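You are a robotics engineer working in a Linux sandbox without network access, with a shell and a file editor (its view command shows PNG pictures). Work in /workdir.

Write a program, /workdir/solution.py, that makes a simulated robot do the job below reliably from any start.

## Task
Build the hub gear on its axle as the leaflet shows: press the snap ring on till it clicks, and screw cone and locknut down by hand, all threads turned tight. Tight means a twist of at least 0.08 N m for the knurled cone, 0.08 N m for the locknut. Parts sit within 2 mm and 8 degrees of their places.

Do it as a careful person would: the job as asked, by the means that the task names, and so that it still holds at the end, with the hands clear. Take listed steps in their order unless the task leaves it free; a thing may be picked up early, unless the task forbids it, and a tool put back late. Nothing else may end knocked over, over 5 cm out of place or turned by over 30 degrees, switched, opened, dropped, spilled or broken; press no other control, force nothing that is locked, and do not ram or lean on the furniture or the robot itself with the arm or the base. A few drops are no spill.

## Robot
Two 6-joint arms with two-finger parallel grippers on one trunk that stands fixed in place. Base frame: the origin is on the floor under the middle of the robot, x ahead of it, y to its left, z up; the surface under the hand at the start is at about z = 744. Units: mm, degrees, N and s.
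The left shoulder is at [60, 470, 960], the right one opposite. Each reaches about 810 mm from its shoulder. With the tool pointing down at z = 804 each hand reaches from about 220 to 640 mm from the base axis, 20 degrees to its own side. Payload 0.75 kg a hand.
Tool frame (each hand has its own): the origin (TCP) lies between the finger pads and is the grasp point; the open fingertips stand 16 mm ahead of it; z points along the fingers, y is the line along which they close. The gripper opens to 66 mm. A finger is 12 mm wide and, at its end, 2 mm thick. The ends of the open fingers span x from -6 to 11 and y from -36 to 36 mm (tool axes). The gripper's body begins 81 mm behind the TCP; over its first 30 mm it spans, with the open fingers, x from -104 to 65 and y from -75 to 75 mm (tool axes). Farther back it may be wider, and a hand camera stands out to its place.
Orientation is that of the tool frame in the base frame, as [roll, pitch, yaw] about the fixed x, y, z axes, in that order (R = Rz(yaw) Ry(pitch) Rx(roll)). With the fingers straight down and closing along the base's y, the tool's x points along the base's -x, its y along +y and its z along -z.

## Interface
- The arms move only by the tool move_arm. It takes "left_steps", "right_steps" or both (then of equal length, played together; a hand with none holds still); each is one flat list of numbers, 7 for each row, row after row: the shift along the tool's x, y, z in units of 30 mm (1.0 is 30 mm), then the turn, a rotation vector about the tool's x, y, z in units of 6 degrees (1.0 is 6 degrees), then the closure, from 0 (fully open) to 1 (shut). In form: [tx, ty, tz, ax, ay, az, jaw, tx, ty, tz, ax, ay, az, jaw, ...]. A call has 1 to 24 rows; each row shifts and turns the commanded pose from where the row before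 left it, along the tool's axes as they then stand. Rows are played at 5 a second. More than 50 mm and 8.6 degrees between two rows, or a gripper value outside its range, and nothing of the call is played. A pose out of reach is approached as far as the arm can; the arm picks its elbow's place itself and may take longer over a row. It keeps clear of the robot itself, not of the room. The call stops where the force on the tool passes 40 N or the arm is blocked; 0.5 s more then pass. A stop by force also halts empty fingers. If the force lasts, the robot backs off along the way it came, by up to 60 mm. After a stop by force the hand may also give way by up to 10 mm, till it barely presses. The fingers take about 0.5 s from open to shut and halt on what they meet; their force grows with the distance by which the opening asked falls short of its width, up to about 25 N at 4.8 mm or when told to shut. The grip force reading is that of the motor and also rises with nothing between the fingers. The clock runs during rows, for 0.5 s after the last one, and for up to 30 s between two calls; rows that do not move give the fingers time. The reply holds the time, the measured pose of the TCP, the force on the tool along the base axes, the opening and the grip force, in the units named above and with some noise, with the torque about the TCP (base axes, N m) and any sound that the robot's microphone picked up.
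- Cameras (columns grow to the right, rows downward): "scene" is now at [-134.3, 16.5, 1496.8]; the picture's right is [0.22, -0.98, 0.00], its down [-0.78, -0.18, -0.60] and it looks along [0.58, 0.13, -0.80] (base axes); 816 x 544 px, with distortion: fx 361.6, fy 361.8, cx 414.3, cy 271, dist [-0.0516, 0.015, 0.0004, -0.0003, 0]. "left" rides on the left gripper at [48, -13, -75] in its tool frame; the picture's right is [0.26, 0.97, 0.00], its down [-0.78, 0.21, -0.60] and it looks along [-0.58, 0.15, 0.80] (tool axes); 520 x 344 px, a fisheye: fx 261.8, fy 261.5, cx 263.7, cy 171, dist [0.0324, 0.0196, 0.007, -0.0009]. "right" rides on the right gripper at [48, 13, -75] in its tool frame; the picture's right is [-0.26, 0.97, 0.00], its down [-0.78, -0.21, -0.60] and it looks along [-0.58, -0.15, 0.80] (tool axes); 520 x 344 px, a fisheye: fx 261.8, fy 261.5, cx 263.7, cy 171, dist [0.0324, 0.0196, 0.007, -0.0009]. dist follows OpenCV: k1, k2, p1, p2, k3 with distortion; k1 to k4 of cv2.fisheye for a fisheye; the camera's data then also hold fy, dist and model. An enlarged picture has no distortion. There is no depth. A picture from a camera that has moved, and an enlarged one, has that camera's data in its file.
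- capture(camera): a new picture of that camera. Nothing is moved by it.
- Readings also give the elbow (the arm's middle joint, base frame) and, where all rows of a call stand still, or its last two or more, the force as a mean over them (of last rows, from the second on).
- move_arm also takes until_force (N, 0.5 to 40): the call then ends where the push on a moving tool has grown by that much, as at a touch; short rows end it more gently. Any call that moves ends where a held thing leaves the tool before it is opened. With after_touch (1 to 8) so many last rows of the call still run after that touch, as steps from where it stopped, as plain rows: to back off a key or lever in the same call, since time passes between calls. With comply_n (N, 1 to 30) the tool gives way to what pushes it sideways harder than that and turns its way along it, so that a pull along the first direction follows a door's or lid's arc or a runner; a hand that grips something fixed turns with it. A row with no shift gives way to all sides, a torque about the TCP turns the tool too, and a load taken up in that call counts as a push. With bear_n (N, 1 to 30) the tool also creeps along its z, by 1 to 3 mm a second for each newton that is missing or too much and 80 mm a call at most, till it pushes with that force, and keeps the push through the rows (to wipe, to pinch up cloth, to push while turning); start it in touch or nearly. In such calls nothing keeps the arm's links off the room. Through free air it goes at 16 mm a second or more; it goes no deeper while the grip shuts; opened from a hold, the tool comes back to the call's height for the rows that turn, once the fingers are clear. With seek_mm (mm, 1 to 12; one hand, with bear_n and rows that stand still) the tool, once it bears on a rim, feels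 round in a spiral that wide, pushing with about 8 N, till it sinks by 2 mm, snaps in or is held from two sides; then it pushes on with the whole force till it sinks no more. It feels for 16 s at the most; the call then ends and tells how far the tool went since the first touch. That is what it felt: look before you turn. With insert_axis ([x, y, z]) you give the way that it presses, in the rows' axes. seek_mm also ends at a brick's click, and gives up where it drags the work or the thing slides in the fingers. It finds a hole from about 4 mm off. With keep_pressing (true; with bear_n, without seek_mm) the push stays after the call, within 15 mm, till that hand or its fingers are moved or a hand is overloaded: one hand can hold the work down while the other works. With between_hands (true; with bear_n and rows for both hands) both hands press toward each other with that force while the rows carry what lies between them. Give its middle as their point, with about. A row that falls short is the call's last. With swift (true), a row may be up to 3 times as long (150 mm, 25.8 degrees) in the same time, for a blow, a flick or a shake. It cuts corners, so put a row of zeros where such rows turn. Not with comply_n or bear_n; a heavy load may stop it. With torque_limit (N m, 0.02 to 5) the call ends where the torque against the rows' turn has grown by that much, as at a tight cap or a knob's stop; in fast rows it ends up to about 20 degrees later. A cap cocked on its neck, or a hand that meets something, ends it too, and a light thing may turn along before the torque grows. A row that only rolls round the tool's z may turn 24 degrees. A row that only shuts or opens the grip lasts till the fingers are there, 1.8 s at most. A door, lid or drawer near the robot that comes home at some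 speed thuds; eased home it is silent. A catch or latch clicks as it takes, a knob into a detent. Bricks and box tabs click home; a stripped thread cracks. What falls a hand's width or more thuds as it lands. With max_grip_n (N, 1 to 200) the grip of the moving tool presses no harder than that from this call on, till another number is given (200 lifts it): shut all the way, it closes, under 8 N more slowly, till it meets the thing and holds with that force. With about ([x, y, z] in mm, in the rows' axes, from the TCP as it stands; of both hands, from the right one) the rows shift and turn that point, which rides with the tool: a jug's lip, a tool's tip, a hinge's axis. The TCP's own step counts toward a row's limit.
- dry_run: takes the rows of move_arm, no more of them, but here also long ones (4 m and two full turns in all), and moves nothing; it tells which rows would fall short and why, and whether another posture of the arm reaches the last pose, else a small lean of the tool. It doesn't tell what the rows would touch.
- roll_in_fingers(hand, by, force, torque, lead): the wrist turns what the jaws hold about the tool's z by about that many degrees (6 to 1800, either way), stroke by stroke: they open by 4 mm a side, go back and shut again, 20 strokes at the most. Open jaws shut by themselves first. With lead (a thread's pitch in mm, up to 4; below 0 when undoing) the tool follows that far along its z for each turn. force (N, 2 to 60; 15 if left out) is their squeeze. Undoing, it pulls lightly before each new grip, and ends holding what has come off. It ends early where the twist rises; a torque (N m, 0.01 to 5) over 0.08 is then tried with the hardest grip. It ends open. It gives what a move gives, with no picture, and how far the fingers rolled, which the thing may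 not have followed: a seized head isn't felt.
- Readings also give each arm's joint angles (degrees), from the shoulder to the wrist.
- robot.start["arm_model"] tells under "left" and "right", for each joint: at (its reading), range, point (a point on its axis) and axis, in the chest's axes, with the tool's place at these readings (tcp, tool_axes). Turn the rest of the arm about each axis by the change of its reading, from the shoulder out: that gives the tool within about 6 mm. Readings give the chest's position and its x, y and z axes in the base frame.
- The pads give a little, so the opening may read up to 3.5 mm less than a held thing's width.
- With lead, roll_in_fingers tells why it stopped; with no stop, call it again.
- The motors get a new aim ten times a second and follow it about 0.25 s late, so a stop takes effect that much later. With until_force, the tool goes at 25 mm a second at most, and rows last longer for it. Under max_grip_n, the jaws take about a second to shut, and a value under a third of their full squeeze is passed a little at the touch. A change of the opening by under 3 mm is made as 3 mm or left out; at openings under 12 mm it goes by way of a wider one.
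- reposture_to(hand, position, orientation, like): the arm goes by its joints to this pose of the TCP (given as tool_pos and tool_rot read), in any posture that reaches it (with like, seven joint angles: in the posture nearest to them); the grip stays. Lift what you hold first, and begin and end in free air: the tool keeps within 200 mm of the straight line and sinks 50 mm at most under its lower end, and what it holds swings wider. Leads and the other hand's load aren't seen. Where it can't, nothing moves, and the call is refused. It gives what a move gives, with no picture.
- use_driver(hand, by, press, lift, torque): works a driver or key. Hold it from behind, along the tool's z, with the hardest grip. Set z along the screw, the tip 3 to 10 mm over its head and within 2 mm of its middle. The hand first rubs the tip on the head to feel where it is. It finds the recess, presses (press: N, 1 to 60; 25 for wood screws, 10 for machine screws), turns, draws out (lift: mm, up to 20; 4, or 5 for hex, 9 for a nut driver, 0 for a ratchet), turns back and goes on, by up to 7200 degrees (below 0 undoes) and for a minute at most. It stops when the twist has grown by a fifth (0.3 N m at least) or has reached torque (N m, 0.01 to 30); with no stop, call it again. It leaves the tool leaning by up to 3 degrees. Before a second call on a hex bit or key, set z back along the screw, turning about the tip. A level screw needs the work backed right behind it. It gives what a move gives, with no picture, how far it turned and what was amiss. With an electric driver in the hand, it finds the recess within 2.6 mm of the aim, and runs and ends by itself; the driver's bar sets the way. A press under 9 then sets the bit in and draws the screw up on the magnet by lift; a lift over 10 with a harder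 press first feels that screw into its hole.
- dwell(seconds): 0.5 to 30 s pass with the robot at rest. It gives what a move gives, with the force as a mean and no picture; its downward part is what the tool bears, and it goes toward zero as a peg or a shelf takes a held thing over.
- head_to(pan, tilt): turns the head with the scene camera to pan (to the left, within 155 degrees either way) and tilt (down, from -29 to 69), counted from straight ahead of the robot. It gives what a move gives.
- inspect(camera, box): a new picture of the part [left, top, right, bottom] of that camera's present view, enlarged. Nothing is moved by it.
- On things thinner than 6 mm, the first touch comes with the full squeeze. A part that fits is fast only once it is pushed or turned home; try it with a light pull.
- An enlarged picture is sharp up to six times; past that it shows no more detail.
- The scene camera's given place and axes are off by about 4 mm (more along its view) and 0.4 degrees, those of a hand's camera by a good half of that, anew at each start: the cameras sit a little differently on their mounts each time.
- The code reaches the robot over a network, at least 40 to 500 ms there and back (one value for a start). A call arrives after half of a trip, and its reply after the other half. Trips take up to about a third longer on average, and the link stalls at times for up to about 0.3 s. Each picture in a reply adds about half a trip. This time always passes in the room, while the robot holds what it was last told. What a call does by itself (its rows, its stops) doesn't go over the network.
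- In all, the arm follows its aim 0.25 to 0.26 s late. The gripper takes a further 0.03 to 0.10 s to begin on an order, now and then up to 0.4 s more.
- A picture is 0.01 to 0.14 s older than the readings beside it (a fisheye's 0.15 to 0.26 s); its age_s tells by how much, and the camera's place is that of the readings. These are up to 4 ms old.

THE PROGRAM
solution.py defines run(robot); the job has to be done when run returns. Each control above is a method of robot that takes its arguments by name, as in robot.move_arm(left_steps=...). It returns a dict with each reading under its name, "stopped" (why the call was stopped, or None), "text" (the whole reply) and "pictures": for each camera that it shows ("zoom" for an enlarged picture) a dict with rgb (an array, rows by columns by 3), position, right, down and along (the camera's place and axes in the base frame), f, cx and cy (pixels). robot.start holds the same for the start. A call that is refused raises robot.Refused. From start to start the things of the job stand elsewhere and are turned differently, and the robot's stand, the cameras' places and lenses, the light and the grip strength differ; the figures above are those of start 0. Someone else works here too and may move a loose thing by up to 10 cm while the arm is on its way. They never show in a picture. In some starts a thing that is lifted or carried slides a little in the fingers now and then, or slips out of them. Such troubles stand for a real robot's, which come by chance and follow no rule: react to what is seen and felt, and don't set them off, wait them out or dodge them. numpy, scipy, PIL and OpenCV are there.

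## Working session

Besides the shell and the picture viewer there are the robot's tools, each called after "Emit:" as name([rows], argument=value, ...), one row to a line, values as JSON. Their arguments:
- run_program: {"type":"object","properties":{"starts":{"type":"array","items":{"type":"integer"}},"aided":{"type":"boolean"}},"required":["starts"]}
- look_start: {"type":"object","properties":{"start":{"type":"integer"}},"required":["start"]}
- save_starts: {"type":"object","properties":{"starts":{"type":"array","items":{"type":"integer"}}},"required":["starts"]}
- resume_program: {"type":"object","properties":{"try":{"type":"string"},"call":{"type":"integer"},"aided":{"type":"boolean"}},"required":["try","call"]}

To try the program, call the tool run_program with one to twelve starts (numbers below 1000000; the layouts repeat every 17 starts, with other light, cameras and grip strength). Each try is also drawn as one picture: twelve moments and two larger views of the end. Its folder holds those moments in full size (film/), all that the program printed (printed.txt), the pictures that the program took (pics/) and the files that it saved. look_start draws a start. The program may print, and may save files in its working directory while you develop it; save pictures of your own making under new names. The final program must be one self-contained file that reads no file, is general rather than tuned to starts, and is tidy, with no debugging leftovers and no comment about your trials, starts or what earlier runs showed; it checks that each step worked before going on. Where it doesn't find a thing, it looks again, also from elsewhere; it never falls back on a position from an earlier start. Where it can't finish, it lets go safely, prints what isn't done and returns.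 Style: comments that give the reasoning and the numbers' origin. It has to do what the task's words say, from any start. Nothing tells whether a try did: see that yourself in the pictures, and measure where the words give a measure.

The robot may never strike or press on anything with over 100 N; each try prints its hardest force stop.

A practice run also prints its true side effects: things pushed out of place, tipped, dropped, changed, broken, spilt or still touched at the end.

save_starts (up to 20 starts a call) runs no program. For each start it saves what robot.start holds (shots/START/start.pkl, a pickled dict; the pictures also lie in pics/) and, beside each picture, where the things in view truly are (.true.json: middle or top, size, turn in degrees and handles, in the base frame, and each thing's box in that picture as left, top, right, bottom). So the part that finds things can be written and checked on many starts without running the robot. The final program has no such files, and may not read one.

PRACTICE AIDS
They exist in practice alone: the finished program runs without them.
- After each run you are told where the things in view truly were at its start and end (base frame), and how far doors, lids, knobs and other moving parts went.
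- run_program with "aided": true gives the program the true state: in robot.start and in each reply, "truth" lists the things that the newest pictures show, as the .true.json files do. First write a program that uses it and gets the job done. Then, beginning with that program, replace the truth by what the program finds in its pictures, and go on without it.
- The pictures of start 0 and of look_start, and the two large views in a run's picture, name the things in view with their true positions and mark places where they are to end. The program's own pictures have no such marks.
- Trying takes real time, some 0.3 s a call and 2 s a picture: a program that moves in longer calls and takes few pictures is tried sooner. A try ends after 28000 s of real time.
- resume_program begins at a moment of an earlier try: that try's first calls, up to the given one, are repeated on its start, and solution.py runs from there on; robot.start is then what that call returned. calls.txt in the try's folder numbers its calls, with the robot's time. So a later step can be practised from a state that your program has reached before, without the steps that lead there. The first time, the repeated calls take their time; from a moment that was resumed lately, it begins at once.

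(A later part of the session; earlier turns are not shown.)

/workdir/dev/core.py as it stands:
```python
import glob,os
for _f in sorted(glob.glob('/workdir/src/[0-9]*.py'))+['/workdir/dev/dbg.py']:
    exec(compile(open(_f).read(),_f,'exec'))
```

```bash
cd /workdir; cat src/80_handling.py
```

```text
# ---------------------------------------------------------------------------------------------
# Picking parts up and putting them in their places. Each arm keeps an error of its own of some
# tenths of a mm, so the hand that does a job measures both the part and the place with its camera.
# ---------------------------------------------------------------------------------------------

class Fitter(Planner):
    def sight(self, arm, part, T, margin):
        """A close-up of a part at T, with what may hide it."""
        kind = part.kind
        middle = kind.middle(T)
        view = arm.look(middle, math.hypot(kind.radius, kind.height / 2) + margin)
        if view is None:
            raise Trouble(f"the {kind.name} is out of the camera's view")
        hiders = self.bench.hiders(view, middle, kind.radius, self.bench.family(part))
        return view, hiders + ([arm.fingers(0.1)] if part is arm.part else arm.hiders(0.8))

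    def see_loose(self, arm, part):
        kind, floor = part.kind, self.bench.axle[2, 3]
        view, hiders = self.sight(arm, part, part.T, 14)
        if lean_of(part.T) < 30 and part.T[2, 3] < floor + 16:
            T = locate(view, kind, part.T[:3, 3], self.bench.axle, hiders, 8, 3)
            T = refine([(view, hiders)], kind.shape, T, spread(3, 3, 6, 0.7 + lean_of(T) / 10), reaches=(6, 4, 3, 2)).T
            T = by_lugs(view, kind, T, hiders)
        else:
            T = lock_on(view, kind.shape, twists(kind, part.T, 4), 2, hiders, spread(1, 1.5, 3, 0.7))
        score = agreement(view, kind.shape, T, hiders)
        if kind is PIN and lean_of(T) > 75:
            score, T = lying_pin([(view, hiders)], kind.middle(part.T), [kind.middle(part.T)[2] - kind.radius], 12)
            T = T if T[:3, 2] @ part.T[:3, 2] > 0 else T @ pose([0, 0, kind.height], ON_HEAD)
        elif score < 0.62:
            _, merit, other = locate_fallen([(view, hiders)], kind, kind.middle(part.T), [kind.lowest(part.T)], 10)
            T, score = (other, merit) if merit > score + 0.05 else (T, score)
        show('far ' + kind.name, view, [(kind.shape, T, hiders)], f'{score:.2f}')  #dbg
        print(f'    loose {kind.name} score {score:.2f} lean {lean_of(T):.0f}', pose_step(T, part.T)[:3], T[:3, 3])  #dbg
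        dump('loose', arm, view, kind, T, hiders, self.bench.axle[2, 3])  #dbg
        if score < 0.42:
            self.forget(part, f"the {kind.name} is not where it was")
        part.T = T

    def see_held(self, arm):
        """Measure how the part lies in the fingers; it may have slid."""
        kind, expected = arm.part.kind, arm.tool @ arm.held
        view, hiders = self.sight(arm, arm.part, expected, 6)
        if arm.width < 3:
            raise Trouble(f"the {kind.name} has slipped out of the hand")
        T = lock_on(view, kind.shape, twists(kind, expected, 3), 1.5, hiders, spread(1, 1.2, 4, 0.6))
        # The flat ends of a pawl tend to square up to the pads.
        pads, line, ends = apply(arm.tool, PADS), arm.tool[:3, 1], expected[:3, 0]
        starts = [expected] + [turned(expected, np.cross(ends, line) / (ends @ line) / DEG, pads)] * bool(
            kind is PAWL_KIND and 0.8 < abs(ends @ line) < 0.995)
        # Between the pads it can sink and swing about the line along which they close.
        swung = [turned(guess, angle * line, pads)
                 for start in starts for guess in twists(kind, start, 8, 1.2) for angle in (0, -5, 5, -10, 10)]
        T = likeliest(view, kind.shape, T, [lock_on(view, kind.shape, [shifted(guess, -sunk * UP) for guess in swung], 2.5,
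                                                    hiders, spread(1.5, 2.5, 4, 1.2)) for sunk in (0, 3, 6, 9)], hiders)
        score = agreement(view, kind.shape, T, hiders)
        show('held ' + kind.name, view, [(kind.shape, T, hiders)], f'{score:.2f}')  #dbg
        print(f'    held {kind.name} score {score:.2f} w {arm.width}', pose_step(inverse(arm.tool) @ T, arm.held))  #dbg
        dump('held', arm, view, kind, T, hiders, expected[2, 3])  #dbg
        if score < 0.3:
            raise Trouble(f"the {kind.name} does not lie in the hand as it should")
        arm.held = inverse(arm.tool) @ T

    def see_stand(self, arm):
        axle = self.bench.axle
        view = arm.look(apply(axle, [[x, y, 0] for x, y in rectangle(32, 32)] + [[0, 0, AXLE_TOP]]), 4)
        if view is None:
            return axle
        hiders = [(p.kind.shape, p.T, 0.7) for p in self.bench.known() if p.built] + arm.hiders(1.5)
        T = lock_on(view, AXLE, [axle], 4, hiders, spread(1, 0.22, 0.3, 0.6))
        show('stand', view, [(AXLE, T, hiders)], f'{agreement(view, AXLE, T, hiders):.2f}')  #dbg
        print(f'    stand {agreement(view, AXLE, T, hiders):.2f} n {len(matches(view, AXLE, T, hiders))}', pose_step(T, axle))  #dbg
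        return T if agreement(view, AXLE, T, hiders) > 0.45 else axle

    def see_built(self, arm, part):
        """Measure a part that sits on the axle, with all that it bears: it has some play there and
        may have turned. A far turn is believed only if it fits clearly better."""
        kind, shape = part.kind, Shape()
        for member in self.bench.family(part):
            shape.add(member.kind.shape, inverse(part.T) @ member.T)
        view, hiders = self.sight(arm, part, part.T, 4)
        expected = pose(self.seat_pose(part.seat)[:3, 3], rot_z(yaw_of(part.T)))
        T, other = (lock_on(view, shape, twists(kind, expected, span, step), 3, hiders, spread(1, 0.3, 3, 0.5), expected)
                    for span, step in ((8, 1), (90, 1.3)))
        if evidence(view, shape, other, hiders) > evidence(view, shape, T, hiders) + 20:
            T = other
        score = agreement(view, shape, T, hiders)  #dbg
        dump('built', arm, view, kind, T, hiders, expected[2, 3])  #dbg
        show('built ' + kind.name, view, [(shape, T, hiders)], f'{score:.2f}')  #dbg
        print(f'    built {kind.name} score {score:.2f}', pose_step(T, self.seat_pose(part.seat)))  #dbg
        self.bench.move(part, T)
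        return T

    def see_host(self, arm, seat):
        if not seat.mouth:
            return self.bench.axle
        return self.see_stand(arm) if seat.host is None else self.see_built(arm, seat.host)

    def see_over(self, arm, part, T, span, twist=9):
        """The pose of a part that is expected at T or up to a span higher, or None if it is not seen."""
        kind = part.kind
        view, hiders = self.sight(arm, part, shifted(T, span / 2 * UP), 3 + span / 2)
        guesses = [shifted(guess, height * UP) for guess in twists(kind, T, twist) for height in np.arange(0, span + 1, 2)]
        seen = lock_on(view, kind.shape, guesses, 3, hiders, spread(0.7, 2, 4, 3), T)
        score = agreement(view, kind.shape, seen, hiders)
        show('check ' + kind.name, view, [(kind.shape, seen, hiders)], f'{score:.2f}')  #dbg
        print(f'    check {kind.name} score {score:.2f}', pose_step(seen, T))  #dbg
        dump('check', arm, view, kind, seen, hiders, T[2, 3])  #dbg
        return seen if score > 0.45 else None

    def way_in(self, arm, goal, width):
        """The line along which the hand, with what it holds, best comes down to a pose."""
        lines, costs = zip(*arm.slants(goal))
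        steps = np.array([[height * line for height in (7, 14, RUN_UP)] for line in lines])
        clear = self.bench.clearance(apply(goal, arm.outline(width)) + steps[:, :, None]).min(1)
        return lines[np.argmin(costs + 6 / np.clip(clear, 0.1, 6))]

    def hover(self, plan):
        """Go over a part with the fingers as far out of the camera's way as there is room for."""
        kind = plan.part.kind
        T = shifted(plan.tool, max(RUN_UP, kind.height - kind.tip + 20) * UP)
        widths = np.linspace(OPENING, opening_for(plan.grip.width), 8)
        self.take(plan.arm)
        self.travel(plan.arm, T, max(widths, key=lambda w: min(self.bench.clearance(apply(T, hand_points(w))), 7)))

    def grasp(self, plan):
        """Come down over a part with open fingers and shut them on it. For a part that lies flat on
        the mat, they go on till they touch that."""
        arm, part, width = plan.arm, plan.part, plan.grip.width
        grounded = apply(plan.tool, hand_points(width))[:, 2].min() < self.bench.axle[2, 3] + 0.5
        allowed = 2.5 if grounded else min(1.8, (part.kind.height - part.kind.tip) / 3)
        for leniency in (1, 1, 1.3, 1.6):
            arm.opening = opening_for(width)
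            arm.approach(plan.tool, PADS, self.way_in(arm, plan.tool, arm.opening), 1.5 * grounded)
            miss = apply(arm.tool, PADS) - apply(plan.tool, PADS)
            print('    shut: miss', miss, 'grounded' * bool(grounded))  #dbg
            if norm(miss[:2]) < 2 * leniency and -3 * leniency < miss[2] < allowed * leniency:
                arm.send([], 0, rest=1)
                break
            arm.go([arm.q] + arm.line(shifted(plan.tool, RUN_UP * UP), arm.tool, 6))
        print(f'    shut: width {arm.width} of {width}')  #dbg
        # The pads give, so the opening reads about 1 mm less than the part is wide.
        if abs(arm.width + 1 - width) > 2:
            arm.go([arm.q], opening_for(width), rest=3)
            arm.rise(30)
            raise Trouble(f"the fingers did not get hold of the {part.kind.name}")
        arm.held = inverse(arm.tool) @ part.T
        arm.held[1, 3] -= apply(arm.held, [*plan.grip.point, part.kind.tip])[1]

    def pick(self, plan):
        """Take a loose part. The close look may call for another grip, and that for another look.
        Returns the plan as it was carried out, or None if the part lies so otherwise that it fails."""
        part, kind = plan.part, plan.part.kind
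        for firmness in (1, 2, 4, 8):
            self.hover(plan)
            before, tool = plan, plan.tool
            self.see_loose(plan.arm, part)
            # A round part's yaw is arbitrary, so the grips are compared by where they put the hand.
            turn = unlikeness(part.T @ grip_poses(kind), tool)
            other = np.array([0.6 * (arm is not plan.arm) + np.minimum(25 * turn, 0.6) for arm in self.arms])
            plan = self.match(part, self.bench.grip_costs(self.arms, part, part.T)[0] + firmness * other, plan.seat)
            if plan.cost > before.cost + 4 + firmness:
                return None
            change = pose_step(plan.tool, tool)
            if plan.arm is before.arm and norm(change[3:]) < 25 and norm(change[:3]) < 10:
                break
        else:
            return None
        print(f'  pick {kind.name} {plan.arm.side} cost {plan.cost:.1f} b {plan.grip.bearing:.0f} tilt {plan.tilt} turn {plan.turn} lift {plan.lift:.1f} slope {plan.grip.slope}')  #dbg
        self.grasp(plan)
        plan.arm.part, part.T = part, None
        plan.arm.rise(25, rest=2)
        self.see_held(plan.arm)
        plan.grip = kind.grips[kind.grips.index(plan.grip) % 2] if plan.grip.slope else plan.grip
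        return plan

    def aim(self, plan, host=None):
        """The tool pose that has the held part in its seat. One that has tipped far in the fingers
        can only be set down on the mat, as it hangs."""
        kind, seat, askew = plan.part.kind, plan.seat, plan.hold @ plan.arm.held
        T = (self.seat_pose(seat) if host is None else host @ seat.local) @ pose(rotation=rot_z(plan.turn))
        if lean_of(askew) > 14 and seat.mouth:
            raise Trouble(f"the {kind.name} has tipped in the fingers")
        spun = T @ pose(rotation=rot_z(yaw_of(askew)))
        if not seat.mouth:
            T = settled(kind, (T @ askew if lean_of(askew) > 14 else spun)[:3, :3], kind.middle(T), kind.lowest(T))
        elif kind.turn < 10:
            T = spun
        return T @ inverse(plan.arm.held)

    def sink(self, arm, goal, point, lag, beyond):
        """Go straight down to a pose, aiming so far beyond it. The soft arm pushes with about 1.3 N for
        each mm that it falls behind, so it gives up at a lag. Returns by how much it misses the pose."""
        miss = apply(arm.tool, point) - apply(goal, point)
        height = miss[2]
        trace = []  #dbg
        while True:
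            trace.append((height, miss[2] - height))  #dbg
            step = min(lag - max(miss[2] - height, 0), max(miss[2] + 0.3, height + beyond), 4.5)
            if step < 1:
                print('    sink', *[f'{h:.0f}:{l:.1f}' for h, l in trace], miss[:2])  #dbg
                return miss
            arm.shift(-step * UP)
            height, miss = height - step, apply(arm.tool, point) - apply(goal, point)

    def insert(self, plan):
        """Bring the held part into its seat; where it lands on the rim, look again and try again.
        Returns the pose of the seat."""
        arm, seat, name = plan.arm, plan.seat, plan.part.kind.name
        lift = plan.lift * bool(seat.mouth)  # on the mat, the fingers may as well touch
        # Parts that go beside the axle first come down a little farther from it.
        away = (self.seat_pose(seat) - self.bench.axle)[:3, 3] * [1, 1, 0]
        away = 4 * unit(away) * (10 < norm(away) < 25)
        self.travel(arm, shifted(self.aim(plan), (seat.mouth + RUN_UP) * UP + away))
        # If two tries at the place as it is seen miss, the next ones go round it.
        for attempt, aside in enumerate([0 * UP] * 2 + [polar(r, 144 * k + 40 * r) for r in (0.8, 1.5) for k in range(5)]):
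            self.see_held(arm)
            host = self.see_host(arm, seat)
            goal, point, leeway = self.aim(plan, host), arm.held[:3, 3], attempt / 8
            entry = shifted(goal, max(seat.mouth, lift + 1) * UP)
            arm.approach(shifted(entry, aside), point, self.way_in(arm, entry, arm.width), 1.0)
            miss = self.sink(arm, shifted(goal, lift * UP), point, 4.5 + attempt // 4 * 1.5, 0 if lift else 2.5)
            print(f'    attempt {attempt}: above {miss[2]:.1f} lift {lift:.1f} mouth {seat.mouth:.0f}')  #dbg
            if not seat.mouth and miss[2] < 3 + plan.lift + attempt:
                return host @ seat.local
            # A part that is let go before it has entered has to hang right over its place.
            guided = miss[2] + lift < seat.mouth - 2.2
            if seat.mouth and miss[2] < 1.6 + leeway and (guided or norm(miss[:2]) < 0.8 + leeway):
                # If it has met a rim, it may have been pushed up through the fingers instead.
                self.see_held(arm)
                if (arm.tool @ arm.held)[2, 3] < apply(arm.tool, point)[2] + 1.5:
                    return host @ seat.local
            arm.go([arm.q] + arm.line(shifted(goal, (seat.mouth + RUN_UP) * UP), arm.tool, 6), rest=2)
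        raise Trouble(f"the {name} does not go into its place")

    def let_go(self, arm, width):
        """Take the push off, open a little and rise."""
        arm.go([arm.q], rest=0)
        arm.send([], opening_for(width, 3), rest=1)
        arm.part = None
        arm.rise(30, rest=2)

    def sits(self, T, place):
        """The tolerance is 2 mm; sideways, the play of the part's host adds to it, and nothing can sit
        too low. A part that leans by more than the pictures' error has caught on a rim."""
        return norm((T - place)[:2, 3]) < 2.6 and -3 < (T - place)[2, 3] < 1.9 and lean_of(T) < 3.6

    def put(self, plan):
        """Set the held part down and see whether it sits. One that does not stays a loose part."""
        arm, part, seat = plan.arm, plan.part, plan.seat
        place = self.insert(plan)
        T = arm.tool @ arm.held
        R = rot_z(yaw_of(T)) if seat.mouth or lean_of(T) < 18 else T[:3, :3]
        part.T = pose(place[:3, 3], R) if seat.mouth else settled(part.kind, R, part.kind.middle(T), self.bench.axle[2, 3])
        self.let_go(arm, plan.grip.width)
        if not seat.mouth:
            return
        for again in range(2):
            arm = again and self.visit(part.kind.middle(part.T), 140, [arm.camera[:3, 3]]) or arm
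            seen = self.see_over(arm, part, shifted(part.T, -2 * UP), min(seat.mouth, 8) + 2)
            if seen is not None and self.sits(seen, place):
                part.T, part.seat = pose(place[:3, 3], rot_z(yaw_of(seen))), seat
                return
        print('NOT SEATED', part.kind.name)  #dbg
        part.T = seen
        if seen is None:
            raise Trouble(f"the {part.kind.name} is not seen in its place")
```

```bash
cd /workdir; cat src/85_fastening.py src/90_job.py src/50_calibration.py
```

```text
# ---------------------------------------------------------------------------------------------
# Turning, pressing and screwing parts that sit on the axle.
# ---------------------------------------------------------------------------------------------

PITCH = 1.0
THREADS = {CONE: 98.0, NUT: 107.0}  # the heights at which they come to bear
# The twist is read from the wrist's motor, whose friction adds up to 0.1 N m; 0.08 are asked for.
TIGHT = 0.19


class Fastener(Fitter):
    def stroke(self, plan, angle, push=0.0):
        """Swing the gripped part about its axis and let go. With a push it is on a thread, and goes
        in steps. Tells whether it came tight: the twist has to last over three further small steps,
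        which add 0.1 N m, or to be twice as high."""
        arm, start, axis = plan.arm, plan.arm.tool, plan.part.T[:3, 3]
        done, strained = 0.0, 0
        twists = []  #dbg
        while 0 < strained < 4 or not strained and done < abs(angle) - 1:
            step = 5 if strained else min(abs(angle) - done, 15 if push else 360)
            angles = np.sign(angle) * np.linspace(done, done + step, math.ceil(step / 7.6) + 1)[1:]
            path = [arm.readings_for(shifted(turned(start, a * UP, axis), bool(push) * a / 360 * PITCH * UP)) for a in angles]
            arm.send([arm.lead(arm.bearing_down(q, PADS, push)) for q in path], rest=0 if push else 1)
            done, strained = done + step, (strained + 1 + (arm.twist > 2 * TIGHT)) * (push and arm.twist > TIGHT)
            twists.append(arm.twist)  #dbg
        print('    twists', *np.round(twists, 2), 'w', arm.width, arm.heard, (apply(arm.tool, PADS) - apply(start, PADS)))  #dbg
        turn = wrap(yaw_of(arm.tool @ arm.held) - yaw_of(plan.part.T))
        self.bench.move(plan.part, plan.part.T @ pose(rotation=rot_z(turn)))
        self.let_go(arm, plan.grip.width)
        return strained >= 4

    def plan_stroke(self, part, angle, lift=0):
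        """The grip for the longest easy stroke, up to an angle, on a part that sits on the axle."""
        kind = part.kind
        costs = worst = self.bench.grip_costs(self.arms, part, part.T, RUN_UP, (lift,), gap=4, care=0.5)[0]
        rolls = np.array([joints(arm.side, part.T @ grip_poses(kind))[..., 5] for arm in self.arms])
        step, best = math.copysign(360 / len(kind.grips), angle), None
        for k in range(1, math.ceil(angle / step - 0.01) + 1):
            worst = np.maximum(worst, np.roll(costs, -k * int(np.sign(angle)), 1))
            # The wrist stays well off its stop at half a turn, which would feel like a tight thread.
            worst = np.where(np.abs(rolls - k * step) < 152, worst, np.inf)
            a, g, t = np.unravel_index(worst.argmin(), worst.shape)
            if best and worst[a, g, t] > costs.min() + 1.5:
                break
            best = Plan(worst[a, g, t], self.arms[a], part, kind.grips[g], TILTS[t], turn=step * min(k, angle / step))
        if best.cost == np.inf:
            raise Trouble(f"no hand can reach the {kind.name}")
        print(f'  stroke {kind.name} {best.arm.side} by {best.turn:.0f} tilt {best.tilt} cost {best.cost:.1f}')  #dbg
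        return best

    def turn(self, part, yaw):
        """Turn a part that sits on the axle to a yaw."""
        for _ in range(6):
            if abs(wrap(yaw - yaw_of(part.T))) < 3:
                return
            plan = self.plan_stroke(part, wrap(yaw - yaw_of(part.T)))
            self.hover(plan)
            self.see_built(plan.arm, part)
            self.grasp(plan)
            self.stroke(plan, plan.turn)
            self.see_built(plan.arm, part)

    def see_on_axle(self, arm, part, low, twist=9):
        """Measure a part that is expected up to 6 mm over a pose. If it is not seen from another
        side either, it has come off and must be searched for."""
        seen = self.see_over(arm, part, low, 6, twist)
        if seen is None:
            other = self.visit(low[:3, 3], 140, [arm.camera[:3, 3]]) or arm
            if self.see_over(other, part, low, 6, twist) is None:
                part.T = part.seat = None
            raise Trouble(f"the {part.kind.name} is not seen on the axle")
        return seen

    def clicked(self):
        return any(sound in arm.heard for arm in self.arms for sound in ("snap", "click"))

    def press_home(self, ring):
        """Push the snap ring down with both fingertips till it clicks; that takes about 21 N."""
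        plan = self.plan_stroke(ring, 6, lift=4)
        arm, T = plan.arm, self.seat_pose(ring.seat)
        for _ in range(3):
            if self.clicked():
                return
            self.hover(plan)
            seen = self.see_on_axle(arm, ring, shifted(T, -2 * UP))
            # The lower corners of the fingertips go on the wire's crest, clear of the driver's wall.
            corners, R = PADS + [np.clip(plan.tilt / 2, -5, 5), 0, 0], plan.tool[:3, :3]
            goal = pose(seen[:3, 3] + (SNAP_RING.height + 0.2) * UP - R @ corners, R)
            arm.opening = 37
            arm.approach(goal, corners, self.way_in(arm, goal, arm.opening))
            touch = arm.q
            for force in range(4, 33, 4):
                arm.send([arm.lead(arm.bearing_down(touch, corners, force))], rest=2)
                print('    press', force, apply(arm.tool, corners) - apply(goal, corners), arm.reply[arm.side + '_ft_force'], arm.heard)  #dbg
                if self.clicked():
                    break
            arm.go([arm.q])
            arm.rise(30)
        if not self.clicked():
            raise Trouble("the snap ring does not click")

    def see_on_thread(self, arm, part):
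        """Measure how far down a threaded part is. Returns how far it has still to go."""
        home = self.bench.axle[2, 3] + THREADS[part.kind]
        low = pose([*self.bench.axle[:2, 3], max(home - 1, part.T[2, 3] - 3)], part.T[:3, :3])
        seen = self.see_on_axle(arm, part, low, 30)
        part.T = pose(seen[:3, 3], rot_z(yaw_of(seen)))
        return seen[2, 3] - home

    def screw_down(self, part):
        """Run a threaded part down clockwise, stroke by stroke, till it is tight at its height. That
        is measured to about 0.5 mm; if it seems higher, the part has to be tight for a second grip too."""
        kind, turns, tight = part.kind, 0.0, False
        while turns < 16:
            plan = self.plan_stroke(part, -300)
            self.hover(plan)
            self.see_on_thread(plan.arm, part)
            left = part.T[2, 3] - self.bench.axle[2, 3] - THREADS[kind]  #dbg
            self.grasp(plan)
            before, tight = tight, self.stroke(plan, plan.turn, push=2.0)
            turns -= plan.turn / 360
            print(f'    left {left:.1f} turns {turns:.1f} tight {tight}')  #dbg
            if tight and self.see_on_thread(plan.arm, part) < (1.8 if before else 0.7):
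                return
        raise Trouble(f"the {kind.name} does not come tight")


# ---------------------------------------------------------------------------------------------
# The job, in the leaflet's order.
# ---------------------------------------------------------------------------------------------

class Job(Fastener):
    def top(self, kind):
        return [p for p in self.bench.parts if p.kind is kind and p.built][-1]

    def on_axle(self, height, mouth=AXLE_TOP, drop=2.0):
        """A seat around the axle, turned as the leaflet draws it."""
        return [Seat(None, pose([0, 0, height], rot_z(-90)), mouth - height, drop)]

    def on(self, kind, point, mouth, drop, yaws=(0,)):
        """Seats at a point of a built part, repeated at these angles about its axis."""
        return [Seat(self.top(kind), pose(rotation=rot_z(yaw)) @ pose(point), mouth, drop) for yaw in yaws]

    def steps(self):
        """Each kind of part with its seats; heights were measured on the kit."""
        yield CAGE, self.on_axle(29, 53, 4)
        yield CARRIER, self.on_axle(35, SUN_TOP)
        yield PIN, self.on(CARRIER, [0, PIN_CIRCLE, 3], 7, 3, (0, 120, 240))
        yield PLANET, self.on(CARRIER, [0, PIN_CIRCLE, 10], 13, 4, (0, 120, 240))
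        yield GEAR_RING, self.on_axle(45)
        yield PAWL_KIND, self.on(GEAR_RING, [0, POCKET_RADIUS, 17], 5, 1, (0, 180))
        yield CLUTCH, self.on_axle(62)
        yield BALL_RING, self.on(GEAR_RING, [0, 0, 17], 13, 2)
        yield CAGE, self.on(BALL_RING, [0, 0, 16], 5, 3)
        yield DRIVER, self.on_axle(76)
        yield DUST_RING, self.on(DRIVER, [0, 0, 12], 10, 2)
        yield SPROCKET, self.on(DRIVER, [0, 0, 15], 7, 2)
        # The last three come to rest short of their places: on the catch, and on the thread's start.
        yield SNAP_RING, self.on(DRIVER, [0, 0, 20], 2.2, 1.5)
        yield CONE, self.on_axle(104)
        yield NUT, self.on_axle(113, drop=0)

    def ease(self, part, seat):
        """The hand can hardly reach over the axle into the carrier's far hole, so the carrier is
        turned by a third, which leaves it standing as before."""
        host, start = seat.host, seat.host.T
        yaws = [-90 + 120 * (round((yaw_of(start) + 90) / 120) + k) for k in (-1, 1)]
        costs = []
        for yaw in yaws:
            self.bench.move(host, pose(start[:3, 3], rot_z(yaw)))
            costs.append(self.rate_seat(part, seat))
        self.bench.move(host, start)
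        self.turn(host, yaws[np.argmin(costs)])
        self.rate_seat(part, seat)

    def fill(self, kind, seats):
        """Get one more part into one of these free seats, or a step nearer to it."""
        parts = [p for p in self.bench.known() if p.kind is kind and not p.built]
        if not parts:
            raise Trouble(f"no {kind.name} is to be seen")
        for part, seat in product(parts, seats):
            if self.sits(part.T, self.seat_pose(seat)):
                part.seat = seat
                return
        costs = [self.rate_seat(parts[0], seat) for seat in seats]
        if kind in (PIN, PLANET) and min(costs) > 5:
            self.ease(parts[0], seats[np.argmin(costs)])
        plan = self.pick(self.choose(parts, seats))
        if plan is not None:
            self.put(plan)

    def lay_down(self, arm):
        """Put what the hand holds on a free place of the mat, as level as the hand can hold it there."""
        part = arm.part
        turn = unlikeness(grip_poses(part.kind), inverse(arm.held))
        costs = np.array([np.where((other is arm) & (turn < 0.5), 60 * turn, np.inf) for other in self.arms])
        plans = [self.match(part, costs, seat) for seat in self.stopovers(part, [arm], bool(part.kind.falls))]
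        plans = sorted((plan for plan in plans if plan.cost < np.inf), key=lambda plan: plan.cost)
        if not plans:
            raise Trouble(f"there is no place to lay the {part.kind.name} down")
        self.put(plans[0])

    def free_hands(self):
        for arm in self.arms:
            arm.send([], rest=2)
            if arm.part is not None and arm.width > 3:
                self.lay_down(arm)
            if arm.part is None and arm.opening == 0:
                self.let_go(arm, arm.width)
            arm.part = None
            self.travel(arm, self.raised(arm, arm.wanted))
            arm.jump(self.raised(arm, arm.wanted, CRUISE + 20))
            self.park(arm)

    def fasten(self, part):
        if part.kind is SNAP_RING:
            self.press_home(part)
        elif part.kind in THREADS:
            self.screw_down(part)

    def build(self, kind, seats):
        """One step of the leaflet. After any trouble, the hands are freed and the bench is looked over."""
        upset = False
        for arm in self.arms:
            arm.heard = ""
        for _ in range(14 + 6 * len(seats)):
            try:
                if upset:
                    self.free_hands()
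                    self.survey()
                upset, free = False, [seat for seat in seats if all(p.seat is not seat for p in self.bench.parts)]
                if not free:
                    return self.fasten(self.top(kind))
                self.fill(kind, free)
                checkpoint(self.robot, self, f'{sum(p.built for p in self.bench.parts):02d}_{self.robot.n}')  #dbg
            except (Trouble, self.robot.Refused) as trouble:
                print(f"Trouble: {trouble}.")
                checkpoint(self.robot, self, f't_{self.robot.n}')  #dbg
                upset = True
        raise Trouble(f"the {kind.name} could not be fitted")


def run(robot):
    robot = Counted(robot)  #dbg
    job = Job(robot)
    try:
        job.start()
        checkpoint(robot, job, '00')  #dbg
        for kind, seats in job.steps():
            job.build(kind, seats)
        print("Done: the hub is built, the snap ring has clicked, and cone and locknut are tight.")
    except (Trouble, robot.Refused) as trouble:
        print(f"Not done: {trouble}, so this and all later steps of the leaflet are left.")
    except Exception:  #dbg
        import traceback; print('Not done: crash'); print(traceback.format_exc()); return  #dbg
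    try:
        job.free_hands()
    except (Trouble, robot.Refused) as trouble:
        print(f"Not done: the hands are not back at rest, since {trouble}.")
# ---------------------------------------------------------------------------------------------
# Calibration. The hands lie degrees from where they are read. Views of the axle stand from several
# postures give each arm's joint offsets; a view of its own fingers gives the camera's mount.
# ---------------------------------------------------------------------------------------------

TABLE = 744.0
# The spreads that the robot's description gives for offsets, flex and camera mount.
ERROR_SPREAD = np.array([2, 2, 2, 4, 3, 5, 0.5, 0.5, 0.4, 2.5, 2.5, 2.5, 0.3, 0.3, 0.3])


def hand_rotation(bearing, tilt, roll=0.0, sideways=0.0):
    """Fingers down, then swung by tilt toward the bearing. With no roll the camera trails."""
    return rot_z(bearing) @ rot([sideways, 0, 0]) @ rot_y(180 - tilt) @ rot_z(roll)


def viewpoint(arm, R, point, distance):
    """The tool pose from which the camera sees a point between the fingertips, so far away."""
    eye = arm.mount()[:3, 3]
    return pose(point - R @ (eye + distance * unit(PADS - eye)), R)


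class Calibration:
    """Both arms' errors and the axle's pose, fitted to all that the hand cameras have seen."""

    def __init__(self, arms, axle):
        self.arms, self.axle, self.first_guess = arms, axle, axle
        self.stands, self.fingers = [], []

    def solve(self):
        middle = pose([0, 0, 50])

        def split(x):
            return {arm: x[15 * k:15 * k + 15] for k, arm in enumerate(self.arms)}, pose(x[30:33], rot_z(x[33]))

        def misfit(x):
            errors, axle = split(x)
            parts = [e / ERROR_SPREAD for e in errors.values()]
            parts.append(pose_step(axle, self.first_guess)[[0, 1, 2, 5]] / [6, 6, 1, 1])
            for arm, q, seen in self.stands:
                T = arm.true_pose(q, errors[arm]) @ arm.mount(errors[arm]) @ seen
                parts.append(pose_step(T @ middle, axle @ middle) / [0.25, 0.25, 0.25, 0.12, 0.12, 0.12])
            for arm, seen in self.fingers:
                T = arm.mount(errors[arm]) @ seen
                parts.append(pose_step(T @ pose(PADS), pose(PADS)) / [0.25, 0.25, 0.25, 0.5, 0.5, 0.5])
            return np.concatenate(parts)

        start = np.concatenate([arm.errors for arm in self.arms] + [self.axle[:3, 3], [yaw_of(self.axle)]])
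        result = least_squares(misfit, start, loss="soft_l1", f_scale=2.0, max_nfev=25)
        errors, self.axle = split(result.x)
        for arm in self.arms:
            arm.errors = errors[arm]
        self.left = misfit(result.x)[34:]  #dbg

    def see_fingers(self, arm):
        shape = fingers_shape(arm.width)
        view = arm.look(apply(arm.tool, [[3, -38, 16], [3, 38, 16], [0, -38, -12], [0, 38, -12]]), 8)
        guesses = [shifted(arm.tool, depth * view.camera[:3, 2]) for depth in (-6, -4, -2, 0, 2, 4, 6)]
        T = slide(view, shape, guesses, 8, shrink=3)
        fit = refine([(view, ())], shape, T, spread(3, 0.3, 0.3), arm.tool, reaches=(10, 8, 5, 3, 2, 2))
        show('fingers', view, [(shape, fit.T)], f'{fit.share:.2f}')  #dbg
        if fit.share > 0.55:
            self.fingers.append((arm, inverse(view.camera) @ fit.T))
        return fit.share > 0.55

    def see_stand(self, arm):
        known = sum(a is arm for a, _, _ in self.stands)
        doubt = (40, 20, 12)[min(known, 2)]
        corners = [[x, y, 0] for x, y in rectangle(32, 32)] + [[0, 0, AXLE_TOP]]
        view = arm.look(apply(self.axle, corners), doubt * 0.7)
        if view is None:
            return False
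        hiders = [arm.fingers(2.0)]
        eye, middle = view.camera[:3, 3], apply(self.axle, [0, 0, 20])
        line = unit(middle - eye)
        guesses = [turned(shifted(self.axle, depth * line), angle * line, eye)
                   for depth in ((-14, -7, 0, 7, 14) if known < 2 else (-5, 0, 5))
                   for angle in ((-9, -6, -3, 0, 3, 6, 9) if known < 2 else (-2, 0, 2))]
        T = slide(view, AXLE, guesses, doubt, tags=[PLATE], shrink=3)
        T = refine([(view, hiders)], AXLE, T, spread(20, 4, 4), tags=[PLATE], reaches=(10, 8, 6, 4, 3)).T
        fit = refine([(view, hiders)], AXLE, T, spread(20, 4, 4), reaches=(8, 6, 4, 3, 2, 2))
        show('stand', view, [(AXLE, fit.T, hiders)], f'{fit.share:.2f}')  #dbg
        good = fit.share > 0.45 and fit.count > 100
        if good:
            self.stands.append((arm, arm.q, inverse(view.camera) @ fit.T))
        return good

    def viewpoints(self, arm):
        """Postures that differ much in all three wrist joints, since these carry the largest errors."""
        point = apply(self.axle, [0, 0, 55])
        bearing = heading(point - SHOULDERS[arm.side])
        far = ((10, 0, 0), (0, 60, 0), (22, 35, 20), (30, 0, 0), (22, -35, -20), (0, -60, 0))
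        near = ((5, -105, 0), (15, -150, 0), (-8, 0, 0), (5, 105, 0), (15, 150, 0))
        for k, (tilt, roll, sideways) in enumerate(far + near):
            distance, leeway = (230, 50) if k < len(far) else (180, 32)
            for more in range(0, 50, 5):
                T = viewpoint(arm, hand_rotation(bearing, tilt + more, roll, sideways), point, distance + more)
                T[2, 3] = max(T[2, 3], TABLE + AXLE_TOP + leeway)
                if arm.room(T) > 3:
                    yield T
                    break
```

```bash
cd /workdir; for s in 53 54 55 56 57 58 59 60 61 62 63 64; do echo "== $s"; grep -E "Trouble|NOT SEATED|    miss|STOPPED|Done|Not done" runs/053_start$s/log.txt | cut -c1-150 | head -20; grep -E "left .* tight True" runs/053_start$s/log.txt | tr '\n' ';'; echo; done; cat dev/fits.py
```

```text
== 53
Done: the hub is built, the snap ring has clicked, and cone and locknut are tight.
    left -0.2 turns 5.8 tight True;    left 0.7 turns 6.0 tight True;
== 54
Trouble: the pawl is not where it was.
Trouble: the fingers did not get hold of the locknut.
Done: the hub is built, the snap ring has clicked, and cone and locknut are tight.
    left -0.3 turns 5.8 tight True;    left 0.5 turns 3.5 tight True;
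== 55
STOPPED stopped in row 6 (right hand): the held thing left the tool; the commanded pose is now the measured one time_s: 1308.7
Trouble: the right arm was stopped: stopped in row 6 (right hand): the held thing left the tool; the commanded pose is now the measured one.
    miss [ 2.5   3.08 13.28  1.31 -1.22  0.2 ]
Done: the hub is built, the snap ring has clicked, and cone and locknut are tight.
    left 0.7 turns 5.0 tight True;    left 0.4 turns 6.7 tight True;
== 56
Done: the hub is built, the snap ring has clicked, and cone and locknut are tight.
    left 0.0 turns 5.8 tight True;    left 0.5 turns 6.5 tight True;
== 57
Done: the hub is built, the snap ring has clicked, and cone and locknut are tight.
    left -0.6 turns 5.8 tight True;    left 0.3 turns 6.0 tight True;
== 58
Done: the hub is built, the snap ring has clicked, and cone and locknut are tight.
    left -0.7 turns 5.4 tight True;    left -0.3 turns 6.2 tight True;
== 59
Trouble: the planet gear is not where it was.
Done: the hub is built, the snap ring has clicked, and cone and locknut are tight.
    left -0.3 turns 5.8 tight True;    left 0.3 turns 6.7 tight True;
== 60
STOPPED stopped in row 8 (right hand): the held thing left the tool; the commanded pose is now the measured one time_s: 1130.2
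Trouble: the right arm was stopped: stopped in row 8 (right hand): the held thing left the tool; the commanded pose is now the measured one.
Trouble: the fingers did not get hold of the sprocket driver.
Trouble: the fingers did not get hold of the sprocket driver.
Trouble: the fingers did not get hold of the sprocket driver.
Trouble: the fingers did not get hold of the sprocket driver.
Trouble: the fingers did not get hold of the sprocket driver.
Trouble: the fingers did not get hold of the sprocket driver.
Trouble: the fingers did not get hold of the sprocket driver.
Trouble: the fingers did not get hold of the sprocket driver.
Trouble: the fingers did not get hold of the sprocket driver.
Trouble: the fingers did not get hold of the sprocket driver.
Trouble: the fingers did not get hold of the sprocket driver.
Trouble: the fingers did not get hold of the sprocket driver.
Trouble: the fingers did not get hold of the sprocket driver.
Trouble: the fingers did not get hold of the sprocket driver.
Trouble: the fingers did not get hold of the sprocket driver.
Trouble: the fingers did not get hold of the sprocket driver.
Trouble: the fingers did not get hold of the sprocket driver.
Trouble: the fingers did not get hold of the sprocket driver.

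== 61
    miss [ -2.96   6.55  10.29   1.48  -1.08 -17.87]
NOT SEATED ball ring
STOPPED stopped in row 15 (right hand): the held thing left the tool; the commanded pose is now the measured one time_s: 1579.0
Trouble: the right arm was stopped: stopped in row 15 (right hand): the held thing left the tool; the commanded pose is now the measured one.
Done: the hub is built, the snap ring has clicked, and cone and locknut are tight.
    left -0.4 turns 5.8 tight True;    left 0.6 turns 6.0 tight True;
== 62
NOT SEATED ball cage
Done: the hub is built, the snap ring has clicked, and cone and locknut are tight.
    left -0.4 turns 5.8 tight True;    left 0.5 turns 6.0 tight True;
== 63
Trouble: the gear ring is not where it was.
Done: the hub is built, the snap ring has clicked, and cone and locknut are tight.
    left -0.2 turns 5.8 tight True;    left 0.1 turns 6.7 tight True;
== 64
NOT SEATED ball cage
Done: the hub is built, the snap ring has clicked, and cone and locknut are tight.
    left -0.6 turns 5.8 tight True;    left 0.8 turns 6.0 tight True;
"""loads the fit dumps of runs; each record gets view, kind, hiders and the true z where it is known"""
import glob,pickle,sys
exec(open('/workdir/dev/core.py').read())
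KN={k.name:k for k in KINDS}
STACK={'planet carrier':[35],'planet pin':[38],'planet gear':[45],'gear ring':[45],'pawl':[62],'bronze clutch':[62],'ball ring':[62],'ball cage':[29,78],'sprocket driver':[76],'dust ring':[88],'three-lug sprocket':[91],'snap ring':[95.7],'knurled cone':[],'locknut':[]}
def records(pat):
    for d in sorted(glob.glob(f'/workdir/runs/{pat}')):
        try: f=open(d+'/fits.pkl','rb')
        except: continue
        rest=None; first=False; mat=744.0; n=0
        while True:
            try: r=pickle.load(f)
            except EOFError: break
            r['run']=d.split('/')[-1]; k=r['K']=KN[r['kind']]; r['z']=None; r['n']=n; n+=1
            if r['tag']=='loose':
                mat=r['truez']; opts=[0]+[p[4] for p in PEGS if p[0] is k][:1]
                z=min(opts,key=lambda o:abs(mat+o-r['T'][2,3]))
                rest=None
                if lean_of(r['T'])<2.5 and abs(mat+z-r['T'][2,3])<3.5: r['z']=mat+z; rest=r['z']-r['T'][2,3]
                first=True
            elif r['tag']=='held':
                if first and rest is not None: r['z']=r['truez']+rest
                first=False
            elif r['tag']!='examine' and STACK[k.name]:
                z=min(STACK[k.name],key=lambda o:abs(mat+o-r['T'][2,3]))
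                if abs(mat+z-r['T'][2,3])<2.5: r['z']=mat+z
            yield r
def view_of(r):
    return View(dict(rgb=cv2.imdecode(r['png'],1),f=r['f'],cx=r['centre'][0],cy=r['centre'][1]),r['camera'])
def hiders_of(r):
    return [(AXLE if s=='axle' else fingers_shape(s[1]) if isinstance(s,tuple) else KN[s].shape,P,g) for s,P,g in r['hiders']]
```

```bash
cd /workdir; grep -n -B14 -A26 "    miss" runs/053_start61/log.txt | cut -c1-170; echo ......; grep -n -B8 -A6 "did not get hold of the locknut" runs/053_start54/log.txt | cut -c1-200
```

```text
220-    held ball ring score 0.79 w 57.4 [ 0.03 -0.12 -0.28  0.18  0.24  0.02]
221-    held ball ring score 0.79 w 57.4 [ 0.11 -0.01 -0.19  0.21  0.23  0.02]
222-    built gear ring score 0.55 [  -1.01   -1.39   -0.02   -0.04   -0.06 -101.81]
223-    approach [ 0.4  0.6 -2.5] [-0.1  1.1 -0.8] [-0.3  0.3  0.9] [-1.   0.4  0.3] elbow 90 [0.08 0.07 1.  ]
224-    sink 12:0.0 8:0.4 4:0.6 -0:4.2 [ 0.54 -0.09]
225-    attempt 0: above 4.1 lift 0.0 mouth 13
226-    held ball ring score 0.78 w 57.4 [-0.04 -0.06  0.17  0.07  0.22 -0.03]
227-    built gear ring score 0.57 [  0.26   0.01  -0.06   0.13  -0.15 -93.89]
228-    redo [-1.6 -2.1  6.2] [ 0.9 -1.6  9. ] [ 0.7 -1.1  5.4]
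229-    approach [-0.5 -1.3 11.7] [ 0.4 -1.   7.5] [ 0.5 -0.5  4.7] [0.5 0.1 0.8] elbow 91 [0.04 0.07 1.  ]
230-    sink 13:0.0 8:-0.1 4:-0.5 -1:0.6 -2:2.1 [0.13 0.32]
231-    attempt 1: above -0.4 lift 0.0 mouth 13
232-    held ball ring score 0.79 w 57.4 [-0.14  0.01 -0.05 -0.01 -0.49  0.03]
233-    check ball ring score 0.77 [ 0.78 -2.81  4.27  6.06  1.29  0.  ]
234:    miss [ -2.96   6.55  10.29   1.48  -1.08 -17.87]
235-    check ball ring score 0.76 [ 0.59 -2.94  4.41  6.4   1.82  0.  ]
236-NOT SEATED ball ring
237-== checkpoint 12_607 call 607
238-  choose ball ring direct 2.2 pick 0.9 seat 1.3 lean 7
239-    loose ball ring score 0.77 lean 6 [-0.01 -0.11 -0.09] [ 434.47 -140.05  809.82]
240-  pick ball ring right cost 2.2 b 126 tilt -4 turn 234 lift 0.0 slope 0
241-    approach [0.3 1.3 0.3] [-0.7  0.5  0.6] [ 0.3 -0.9 -1.1] [-1.1  0.  -0. ] elbow 79 [0.06 0.14 1.  ]
242-    shut: miss [-0.83 -0.67 -0.03] 
243-    shut: width 57.4 of 58
244-    held ball ring score 0.73 w 57.4 [-0.2  -0.11 -0.12  0.04 -0.21  0.08]
245-    held ball ring score 0.76 w 57.4 [-0.04  0.02 -0.05  0.18  0.03  0.  ]
246-    built gear ring score 0.89 [  -0.34   -0.4    -0.68    0.02   -0.19 -101.79]
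247-    approach [-1.2  0.  -2.1] [-1.2 -0.3 -0.5] [ 1.  -0.3  0.8] [0.1 0.2 0.3] elbow 80 [0.05 0.07 1.  ]
248-    sink 12:0.0 8:0.2 4:0.5 -0:0.8 -2:2.5 [0.58 0.31]
249-    attempt 0: above 0.0 lift 0.0 mouth 13
250-    held ball ring score 0.75 w 57.4 [ 0.03 -0.06  0.16  0.29  0.46 -0.  ]
251-    check ball ring score 0.75 [ 0.02  0.3   1.47  0.16 -0.22  0.  ]
252-== checkpoint 13_640 call 640
253-  choose ball cage direct 4.3 pick 1.8 seat 1.9 lean 1
254-    loose ball cage score 0.88 lean 0 [ 1.58  0.4  -1.41] [340.01  32.67 750.09]
255-  pick ball cage right cost 4.5 b 198 tilt -4 turn 36 lift 3.0 slope 0
256-    approach [ 0.3 -0.5  1.8] [0.2 0.  1.1] [0.3 0.1 0.2] [ 0.2  0.2 -0.3] elbow 57 [0.12 0.14 1.  ]
257-    shut: miss [-0.1   0.27 -0.3 ] 
258-    shut: width 29.4 of 30.7
259-    held ball cage score 0.78 w 29.4 [-0.16 -0.09 -0.03  0.02 -0.63  0.  ]
260-    held ball cage score 0.88 w 29.7 [ 0.03  0.09 -0.03  0.01  0.28 -0.05]
......
552-    shut: miss [1.58 1.8  3.61] 
553-    approach [-2.3  1.  -4.9] [-1.1  0.8  2.6] [-0.2 -0.6  1.6] [ 2.2 -0.1  3.9] elbow 34 [-0.13  0.14  1.  ]
554-    shut: miss [1.84 1.22 3.86] 
555-    approach [-1.7  0.9 -1.1] [-1.2  0.5 -0.8] [-0.5  0.2  0.6] [2.3 0.4 3.7] elbow 33 [-0.13  0.14  1.  ]
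556-    shut: miss [1.67 1.69 3.74] 
557-    approach [-2.2  1.5 -0.9] [-0.6  0.9 -0.7] [0.3 0.4 1.1] [2.2 0.8 4.6] elbow 33 [-0.13  0.14  1.  ]
558-    shut: miss [1.34 1.91 4.63] 
559-    shut: width 26.7 of 17
560:Trouble: the fingers did not get hold of the locknut.
561-== checkpoint t_1542 call 1542
562-   lost []
563-   missing []
564-  stroke locknut right by -240 tilt 2 cost 3.3
565-    check locknut score 0.82 [-0.19 -0.74  3.07 -0.13 -0.08  0.56]
566-    approach [-0.3  1.1  1.2] [-0.7  1.1 -0.4] [0.2 0.8 1.9] [ 0.1 -1.  -0.5] elbow 36 [-0.13  0.14  1.  ]
```

```bash
cd /workdir; grep -n -E "pin" runs/053_start54/log.txt | cut -c1-170 | head -90
```

```text
3:   lost ['ball cage', 'ball cage', 'planet carrier', 'planet pin', 'planet pin', 'planet pin', 'planet gear', 'planet gear', 'planet gear', 'gear ring', 'pawl', 'pawl',
19:   found planet pin 1.10 [ -19.49 -147.73   -0.  ] 0 1
20:   found planet pin 1.09 [ -5.36 166.22  -0.  ] 0 0
23:   found planet pin 1.02 [ 69.14 103.11   0.02] 0 1
57:  choose planet pin direct 6.1 pick 1.9 seat 2.6 lean 0
58:    loose planet pin score 0.74 lean 1 [-0.5   1.46  0.57] [529.63  34.69 745.77]
59:  pick planet pin right cost 6.1 b 234 tilt -34 turn 228 lift 3.0 slope 0
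63:    held planet pin score 0.69 w 4.9 [-0.08  0.31 -0.27 -0.21 -0.36 -0.22]
64:    held planet pin score 0.64 w 4.9 [ 0.05  0.02 -0.39  0.11 -0.02  0.08]
69:    held planet pin score 0.66 w 4.9 [ 0.08 -0.03 -0.1   0.14  0.07  0.09]
70:    check planet pin score 0.75 [0.01 0.1  2.4  0.64 0.34 0.  ]
72:  choose planet pin direct 5.5 pick 0.8 seat 4.0 lean 1
73:    loose planet pin score 0.65 lean 5 [ 1.1   0.88 -0.62] [ 514.45 -279.7   744.57]
74:    loose planet pin score 0.86 lean 7 [ 1.09  0.6  -0.31] [ 515.54 -279.1   744.26]
75:  pick planet pin right cost 6.3 b 96 tilt -22 turn 18 lift 3.0 slope 0
79:    held planet pin score 0.62 w 4.9 [-2.09 -1.12  2.39  2.94 -2.95  1.38]
80:    held planet pin score 0.68 w 4.9 [-0.24 -0.66 -0.4   1.89 -1.08  0.67]
85:    held planet pin score 0.73 w 4.9 [ 1.03  0.16 -1.69  0.01  0.7   0.09]
86:    held planet pin score 0.73 w 4.9 [ 0.08 -0.   -0.17  0.08 -0.02 -0.08]
91:    held planet pin score 0.72 w 4.9 [ 0.06  0.   -0.1   0.04  0.01 -0.04]
96:    held planet pin score 0.73 w 4.9 [-0.03 -0.02  0.09  0.01  0.01 -0.06]
102:    held planet pin score 0.69 w 4.9 [-0.29 -0.13  1.66 -0.08  1.77 -0.1 ]
107:    held planet pin score 0.76 w 4.9 [ 0.13  0.08 -0.5  -0.08 -0.33 -0.05]
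108:    check planet pin score 0.56 [ 0.73 -0.1   2.19  1.08  0.53  0.  ]
118:  choose planet pin direct 7.2 pick 3.5 seat 2.8 lean 1
119:    loose planet pin score 0.77 lean 0 [0.34 1.44 0.24] [604.45 -29.06 745.46]
120:  pick planet pin right cost 7.3 b 204 tilt -40 turn 258 lift 3.0 slope 0
124:    held planet pin score 0.65 w 4.6 [-0.24  0.17 -0.39  0.2   0.02  0.16]
125:    held planet pin score 0.62 w 4.3 [ 0.06  0.1  -0.11 -0.03  0.02 -0.02]
130:    held planet pin score 0.61 w 4.9 [-0.36 -0.02  0.12 -0.24 -0.85 -0.13]
135:    held planet pin score 0.69 w 4.9 [ 0.41  0.39  0.08 -0.81  1.15 -0.68]
136:    check planet pin score 0.74 [-0.25 -0.14  2.66 -0.2   0.48 -0.  ]
```

```bash
cd /workdir; grep -n -E "gear ring|pawl|clutch" runs/053_start61/log.txt | cut -c1-170 | head -70; ls runs/053_start61; cat runs/053_start61/printed.txt | tail -5
```

```text
3:   lost ['ball cage', 'ball cage', 'planet carrier', 'planet pin', 'planet pin', 'planet pin', 'planet gear', 'planet gear', 'planet gear', 'gear ring', 'pawl', 'pawl',
10:   found gear ring 1.12 [ 58.9  157.28  -0.18] 81 0
15:   found bronze clutch 1.00 [-65.28  35.93  -0.06] -6 0
19:   found pawl 1.15 [-79.53 -48.93  -0.  ] -128 0
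23:   found pawl 1.07 [  48.74 -100.41   -0.01] 82 1
153:  choose gear ring direct 4.6 pick 1.7 seat 1.2 lean 0
154:    loose gear ring score 0.79 lean 0 [ 0.5  -0.07 -1.32] [495.62  19.23 744.06]
155:  pick gear ring right cost 4.6 b 330 tilt 26 turn 180 lift 0.0 slope 0
159:    held gear ring score 0.89 w 56.8 [-0.44 -0.05  0.23 -0.1  -0.13 -0.16]
160:    held gear ring score 0.89 w 56.8 [0.03 0.   0.03 0.02 0.02 0.03]
166:    held gear ring score 0.88 w 56.8 [ 0.06 -0.02 -0.07  0.02  0.07 -0.04]
167:    check gear ring score 0.83 [ 0.39  0.2   0.81 -0.09 -0.17  0.26]
169:  choose pawl direct 2.0 pick 0.8 seat 1.2 lean 0
170:    loose pawl score 0.93 lean 1 [ 1.03 -0.33 -0.08] [ 354.41 -184.99  745.47]
171:  pick pawl right cost 2.0 b 270 tilt 2 turn 0 lift 0.0 slope 0
175:    held pawl score 0.80 w 13.9 [-0.25 -0.1   0.57 -0.41  0.11 -0.15]
176:    held pawl score 0.72 w 13.9 [-0.06  0.14  0.92  0.51 -0.45  3.83]
177:    built gear ring score 0.79 [   0.27    0.58   -1.     -0.1     0.03 -179.02]
181:    held pawl score 0.67 w 13.9 [ 0.3   0.07 -0.3  -0.04  0.62  0.06]
182:    check pawl score 0.84 [-0.19  0.18  2.67 -0.12 -0.16 -0.16]
184:  choose pawl direct 2.2 pick 0.8 seat 1.3 lean 1
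185:    loose pawl score 0.88 lean 0 [-0.01 -0.02 -0.08] [ 480.8  -238.22  745.46]
186:  pick pawl right cost 2.1 b 270 tilt 2 turn 0 lift 0.0 slope 0
190:    held pawl score 0.75 w 13.9 [-0.41 -0.11  0.44 -0.48 -0.41 -0.31]
191:    held pawl score 0.77 w 13.9 [-0.04  0.02  0.21  0.03 -0.09  2.48]
192:    built gear ring score 0.78 [   0.58    0.78   -1.17    0.19   -0.17 -179.29]
196:    held pawl score 0.80 w 13.9 [ 0.35  0.16 -0.56  0.16  0.4   0.2 ]
197:    check pawl score 0.85 [ 0.03 -0.25  2.83  0.09 -0.41  0.06]
199:  choose bronze clutch direct 2.5 pick 0.8 seat 1.6 lean 0
200:    loose bronze clutch score 0.68 lean 0 [ 0.83 -0.02 -1.08] [ 369.83 -100.07  744.41]
201:  pick bronze clutch right cost 2.8 b 186 tilt 2 turn 270 lift 2.0 slope 0
205:    held bronze clutch score 0.65 w 20.5 [ 0.28 -0.02 -0.11 -0.16 -0.06  0.3 ]
206:    held bronze clutch score 0.68 w 20.5 [ 0.07  0.01 -0.09  0.21 -0.01  4.46]
211:    held bronze clutch score 0.69 w 20.5 [ 0.01  0.02 -0.09  0.02 -0.1  -0.06]
212:    check bronze clutch score 0.65 [ 0.01  0.34  1.19  0.14 -0.17 -0.09]
222:    built gear ring score 0.55 [  -1.01   -1.39   -0.02   -0.04   -0.06 -101.81]
227:    built gear ring score 0.57 [  0.26   0.01  -0.06   0.13  -0.15 -93.89]
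246:    built gear ring score 0.89 [  -0.34   -0.4    -0.68    0.02   -0.19 -101.79]
calls.txt
ck
dbg
film
film.png
fits.pkl
log.txt
pics
printed.txt
solution.py
T: the right arm was stopped: stopped in row 15 (right hand): the held thing left the tool.
Done: the hub is built, the snap ring has clicked, and cone and locknut are tight.
```

```bash
cd /workdir; ls runs/053_start61/dbg | grep -n -E "built|check" | sed -n 14,34p; cat dev/mont.py
```

```text
76:076_check-planet-gear.jpg
82:082_check-gear-ring.jpg
86:086_built-gear-ring.jpg
88:088_check-pawl.jpg
92:092_built-gear-ring.jpg
94:094_check-pawl.jpg
100:100_check-bronze-clutch.jpg
104:104_built-gear-ring.jpg
106:106_built-gear-ring.jpg
108:108_check-ball-ring.jpg
109:109_check-ball-ring.jpg
113:113_built-gear-ring.jpg
115:115_check-ball-ring.jpg
119:119_built-ball-ring.jpg
121:121_check-ball-cage.jpg
127:127_check-sprocket-driver.jpg
131:131_built-sprocket-driver.jpg
133:133_check-dust-ring.jpg
137:137_built-sprocket-driver.jpg
139:139_built-sprocket-driver.jpg
141:141_check-three-lug-sprocket.jpg
import sys,cv2,numpy as np
# usage: mont.py out cols width files...
out,cols,w=sys.argv[1],int(sys.argv[2]),int(sys.argv[3])
ims=[]
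for f in sys.argv[4:]:
    im=cv2.imread(f)
    if im is None: continue
    h=int(round(w*im.shape[0]/im.shape[1])); im=cv2.resize(im,(w,h),interpolation=cv2.INTER_AREA if w<im.shape[1] else cv2.INTER_CUBIC)
    cv2.putText(im,f.split('/')[-1][:-4],(3,14),0,0.45,(0,0,0),3); cv2.putText(im,f.split('/')[-1][:-4],(3,14),0,0.45,(0,255,255),1); ims.append(im)
H=max(i.shape[0] for i in ims)
ims=[cv2.copyMakeBorder(i,0,H-i.shape[0],0,0,0) for i in ims]
while len(ims)%cols: ims.append(ims[0]*0)
cv2.imwrite(out,np.vstack([np.hstack(ims[i:i+cols]) for i in range(0,len(ims),cols)]))
```

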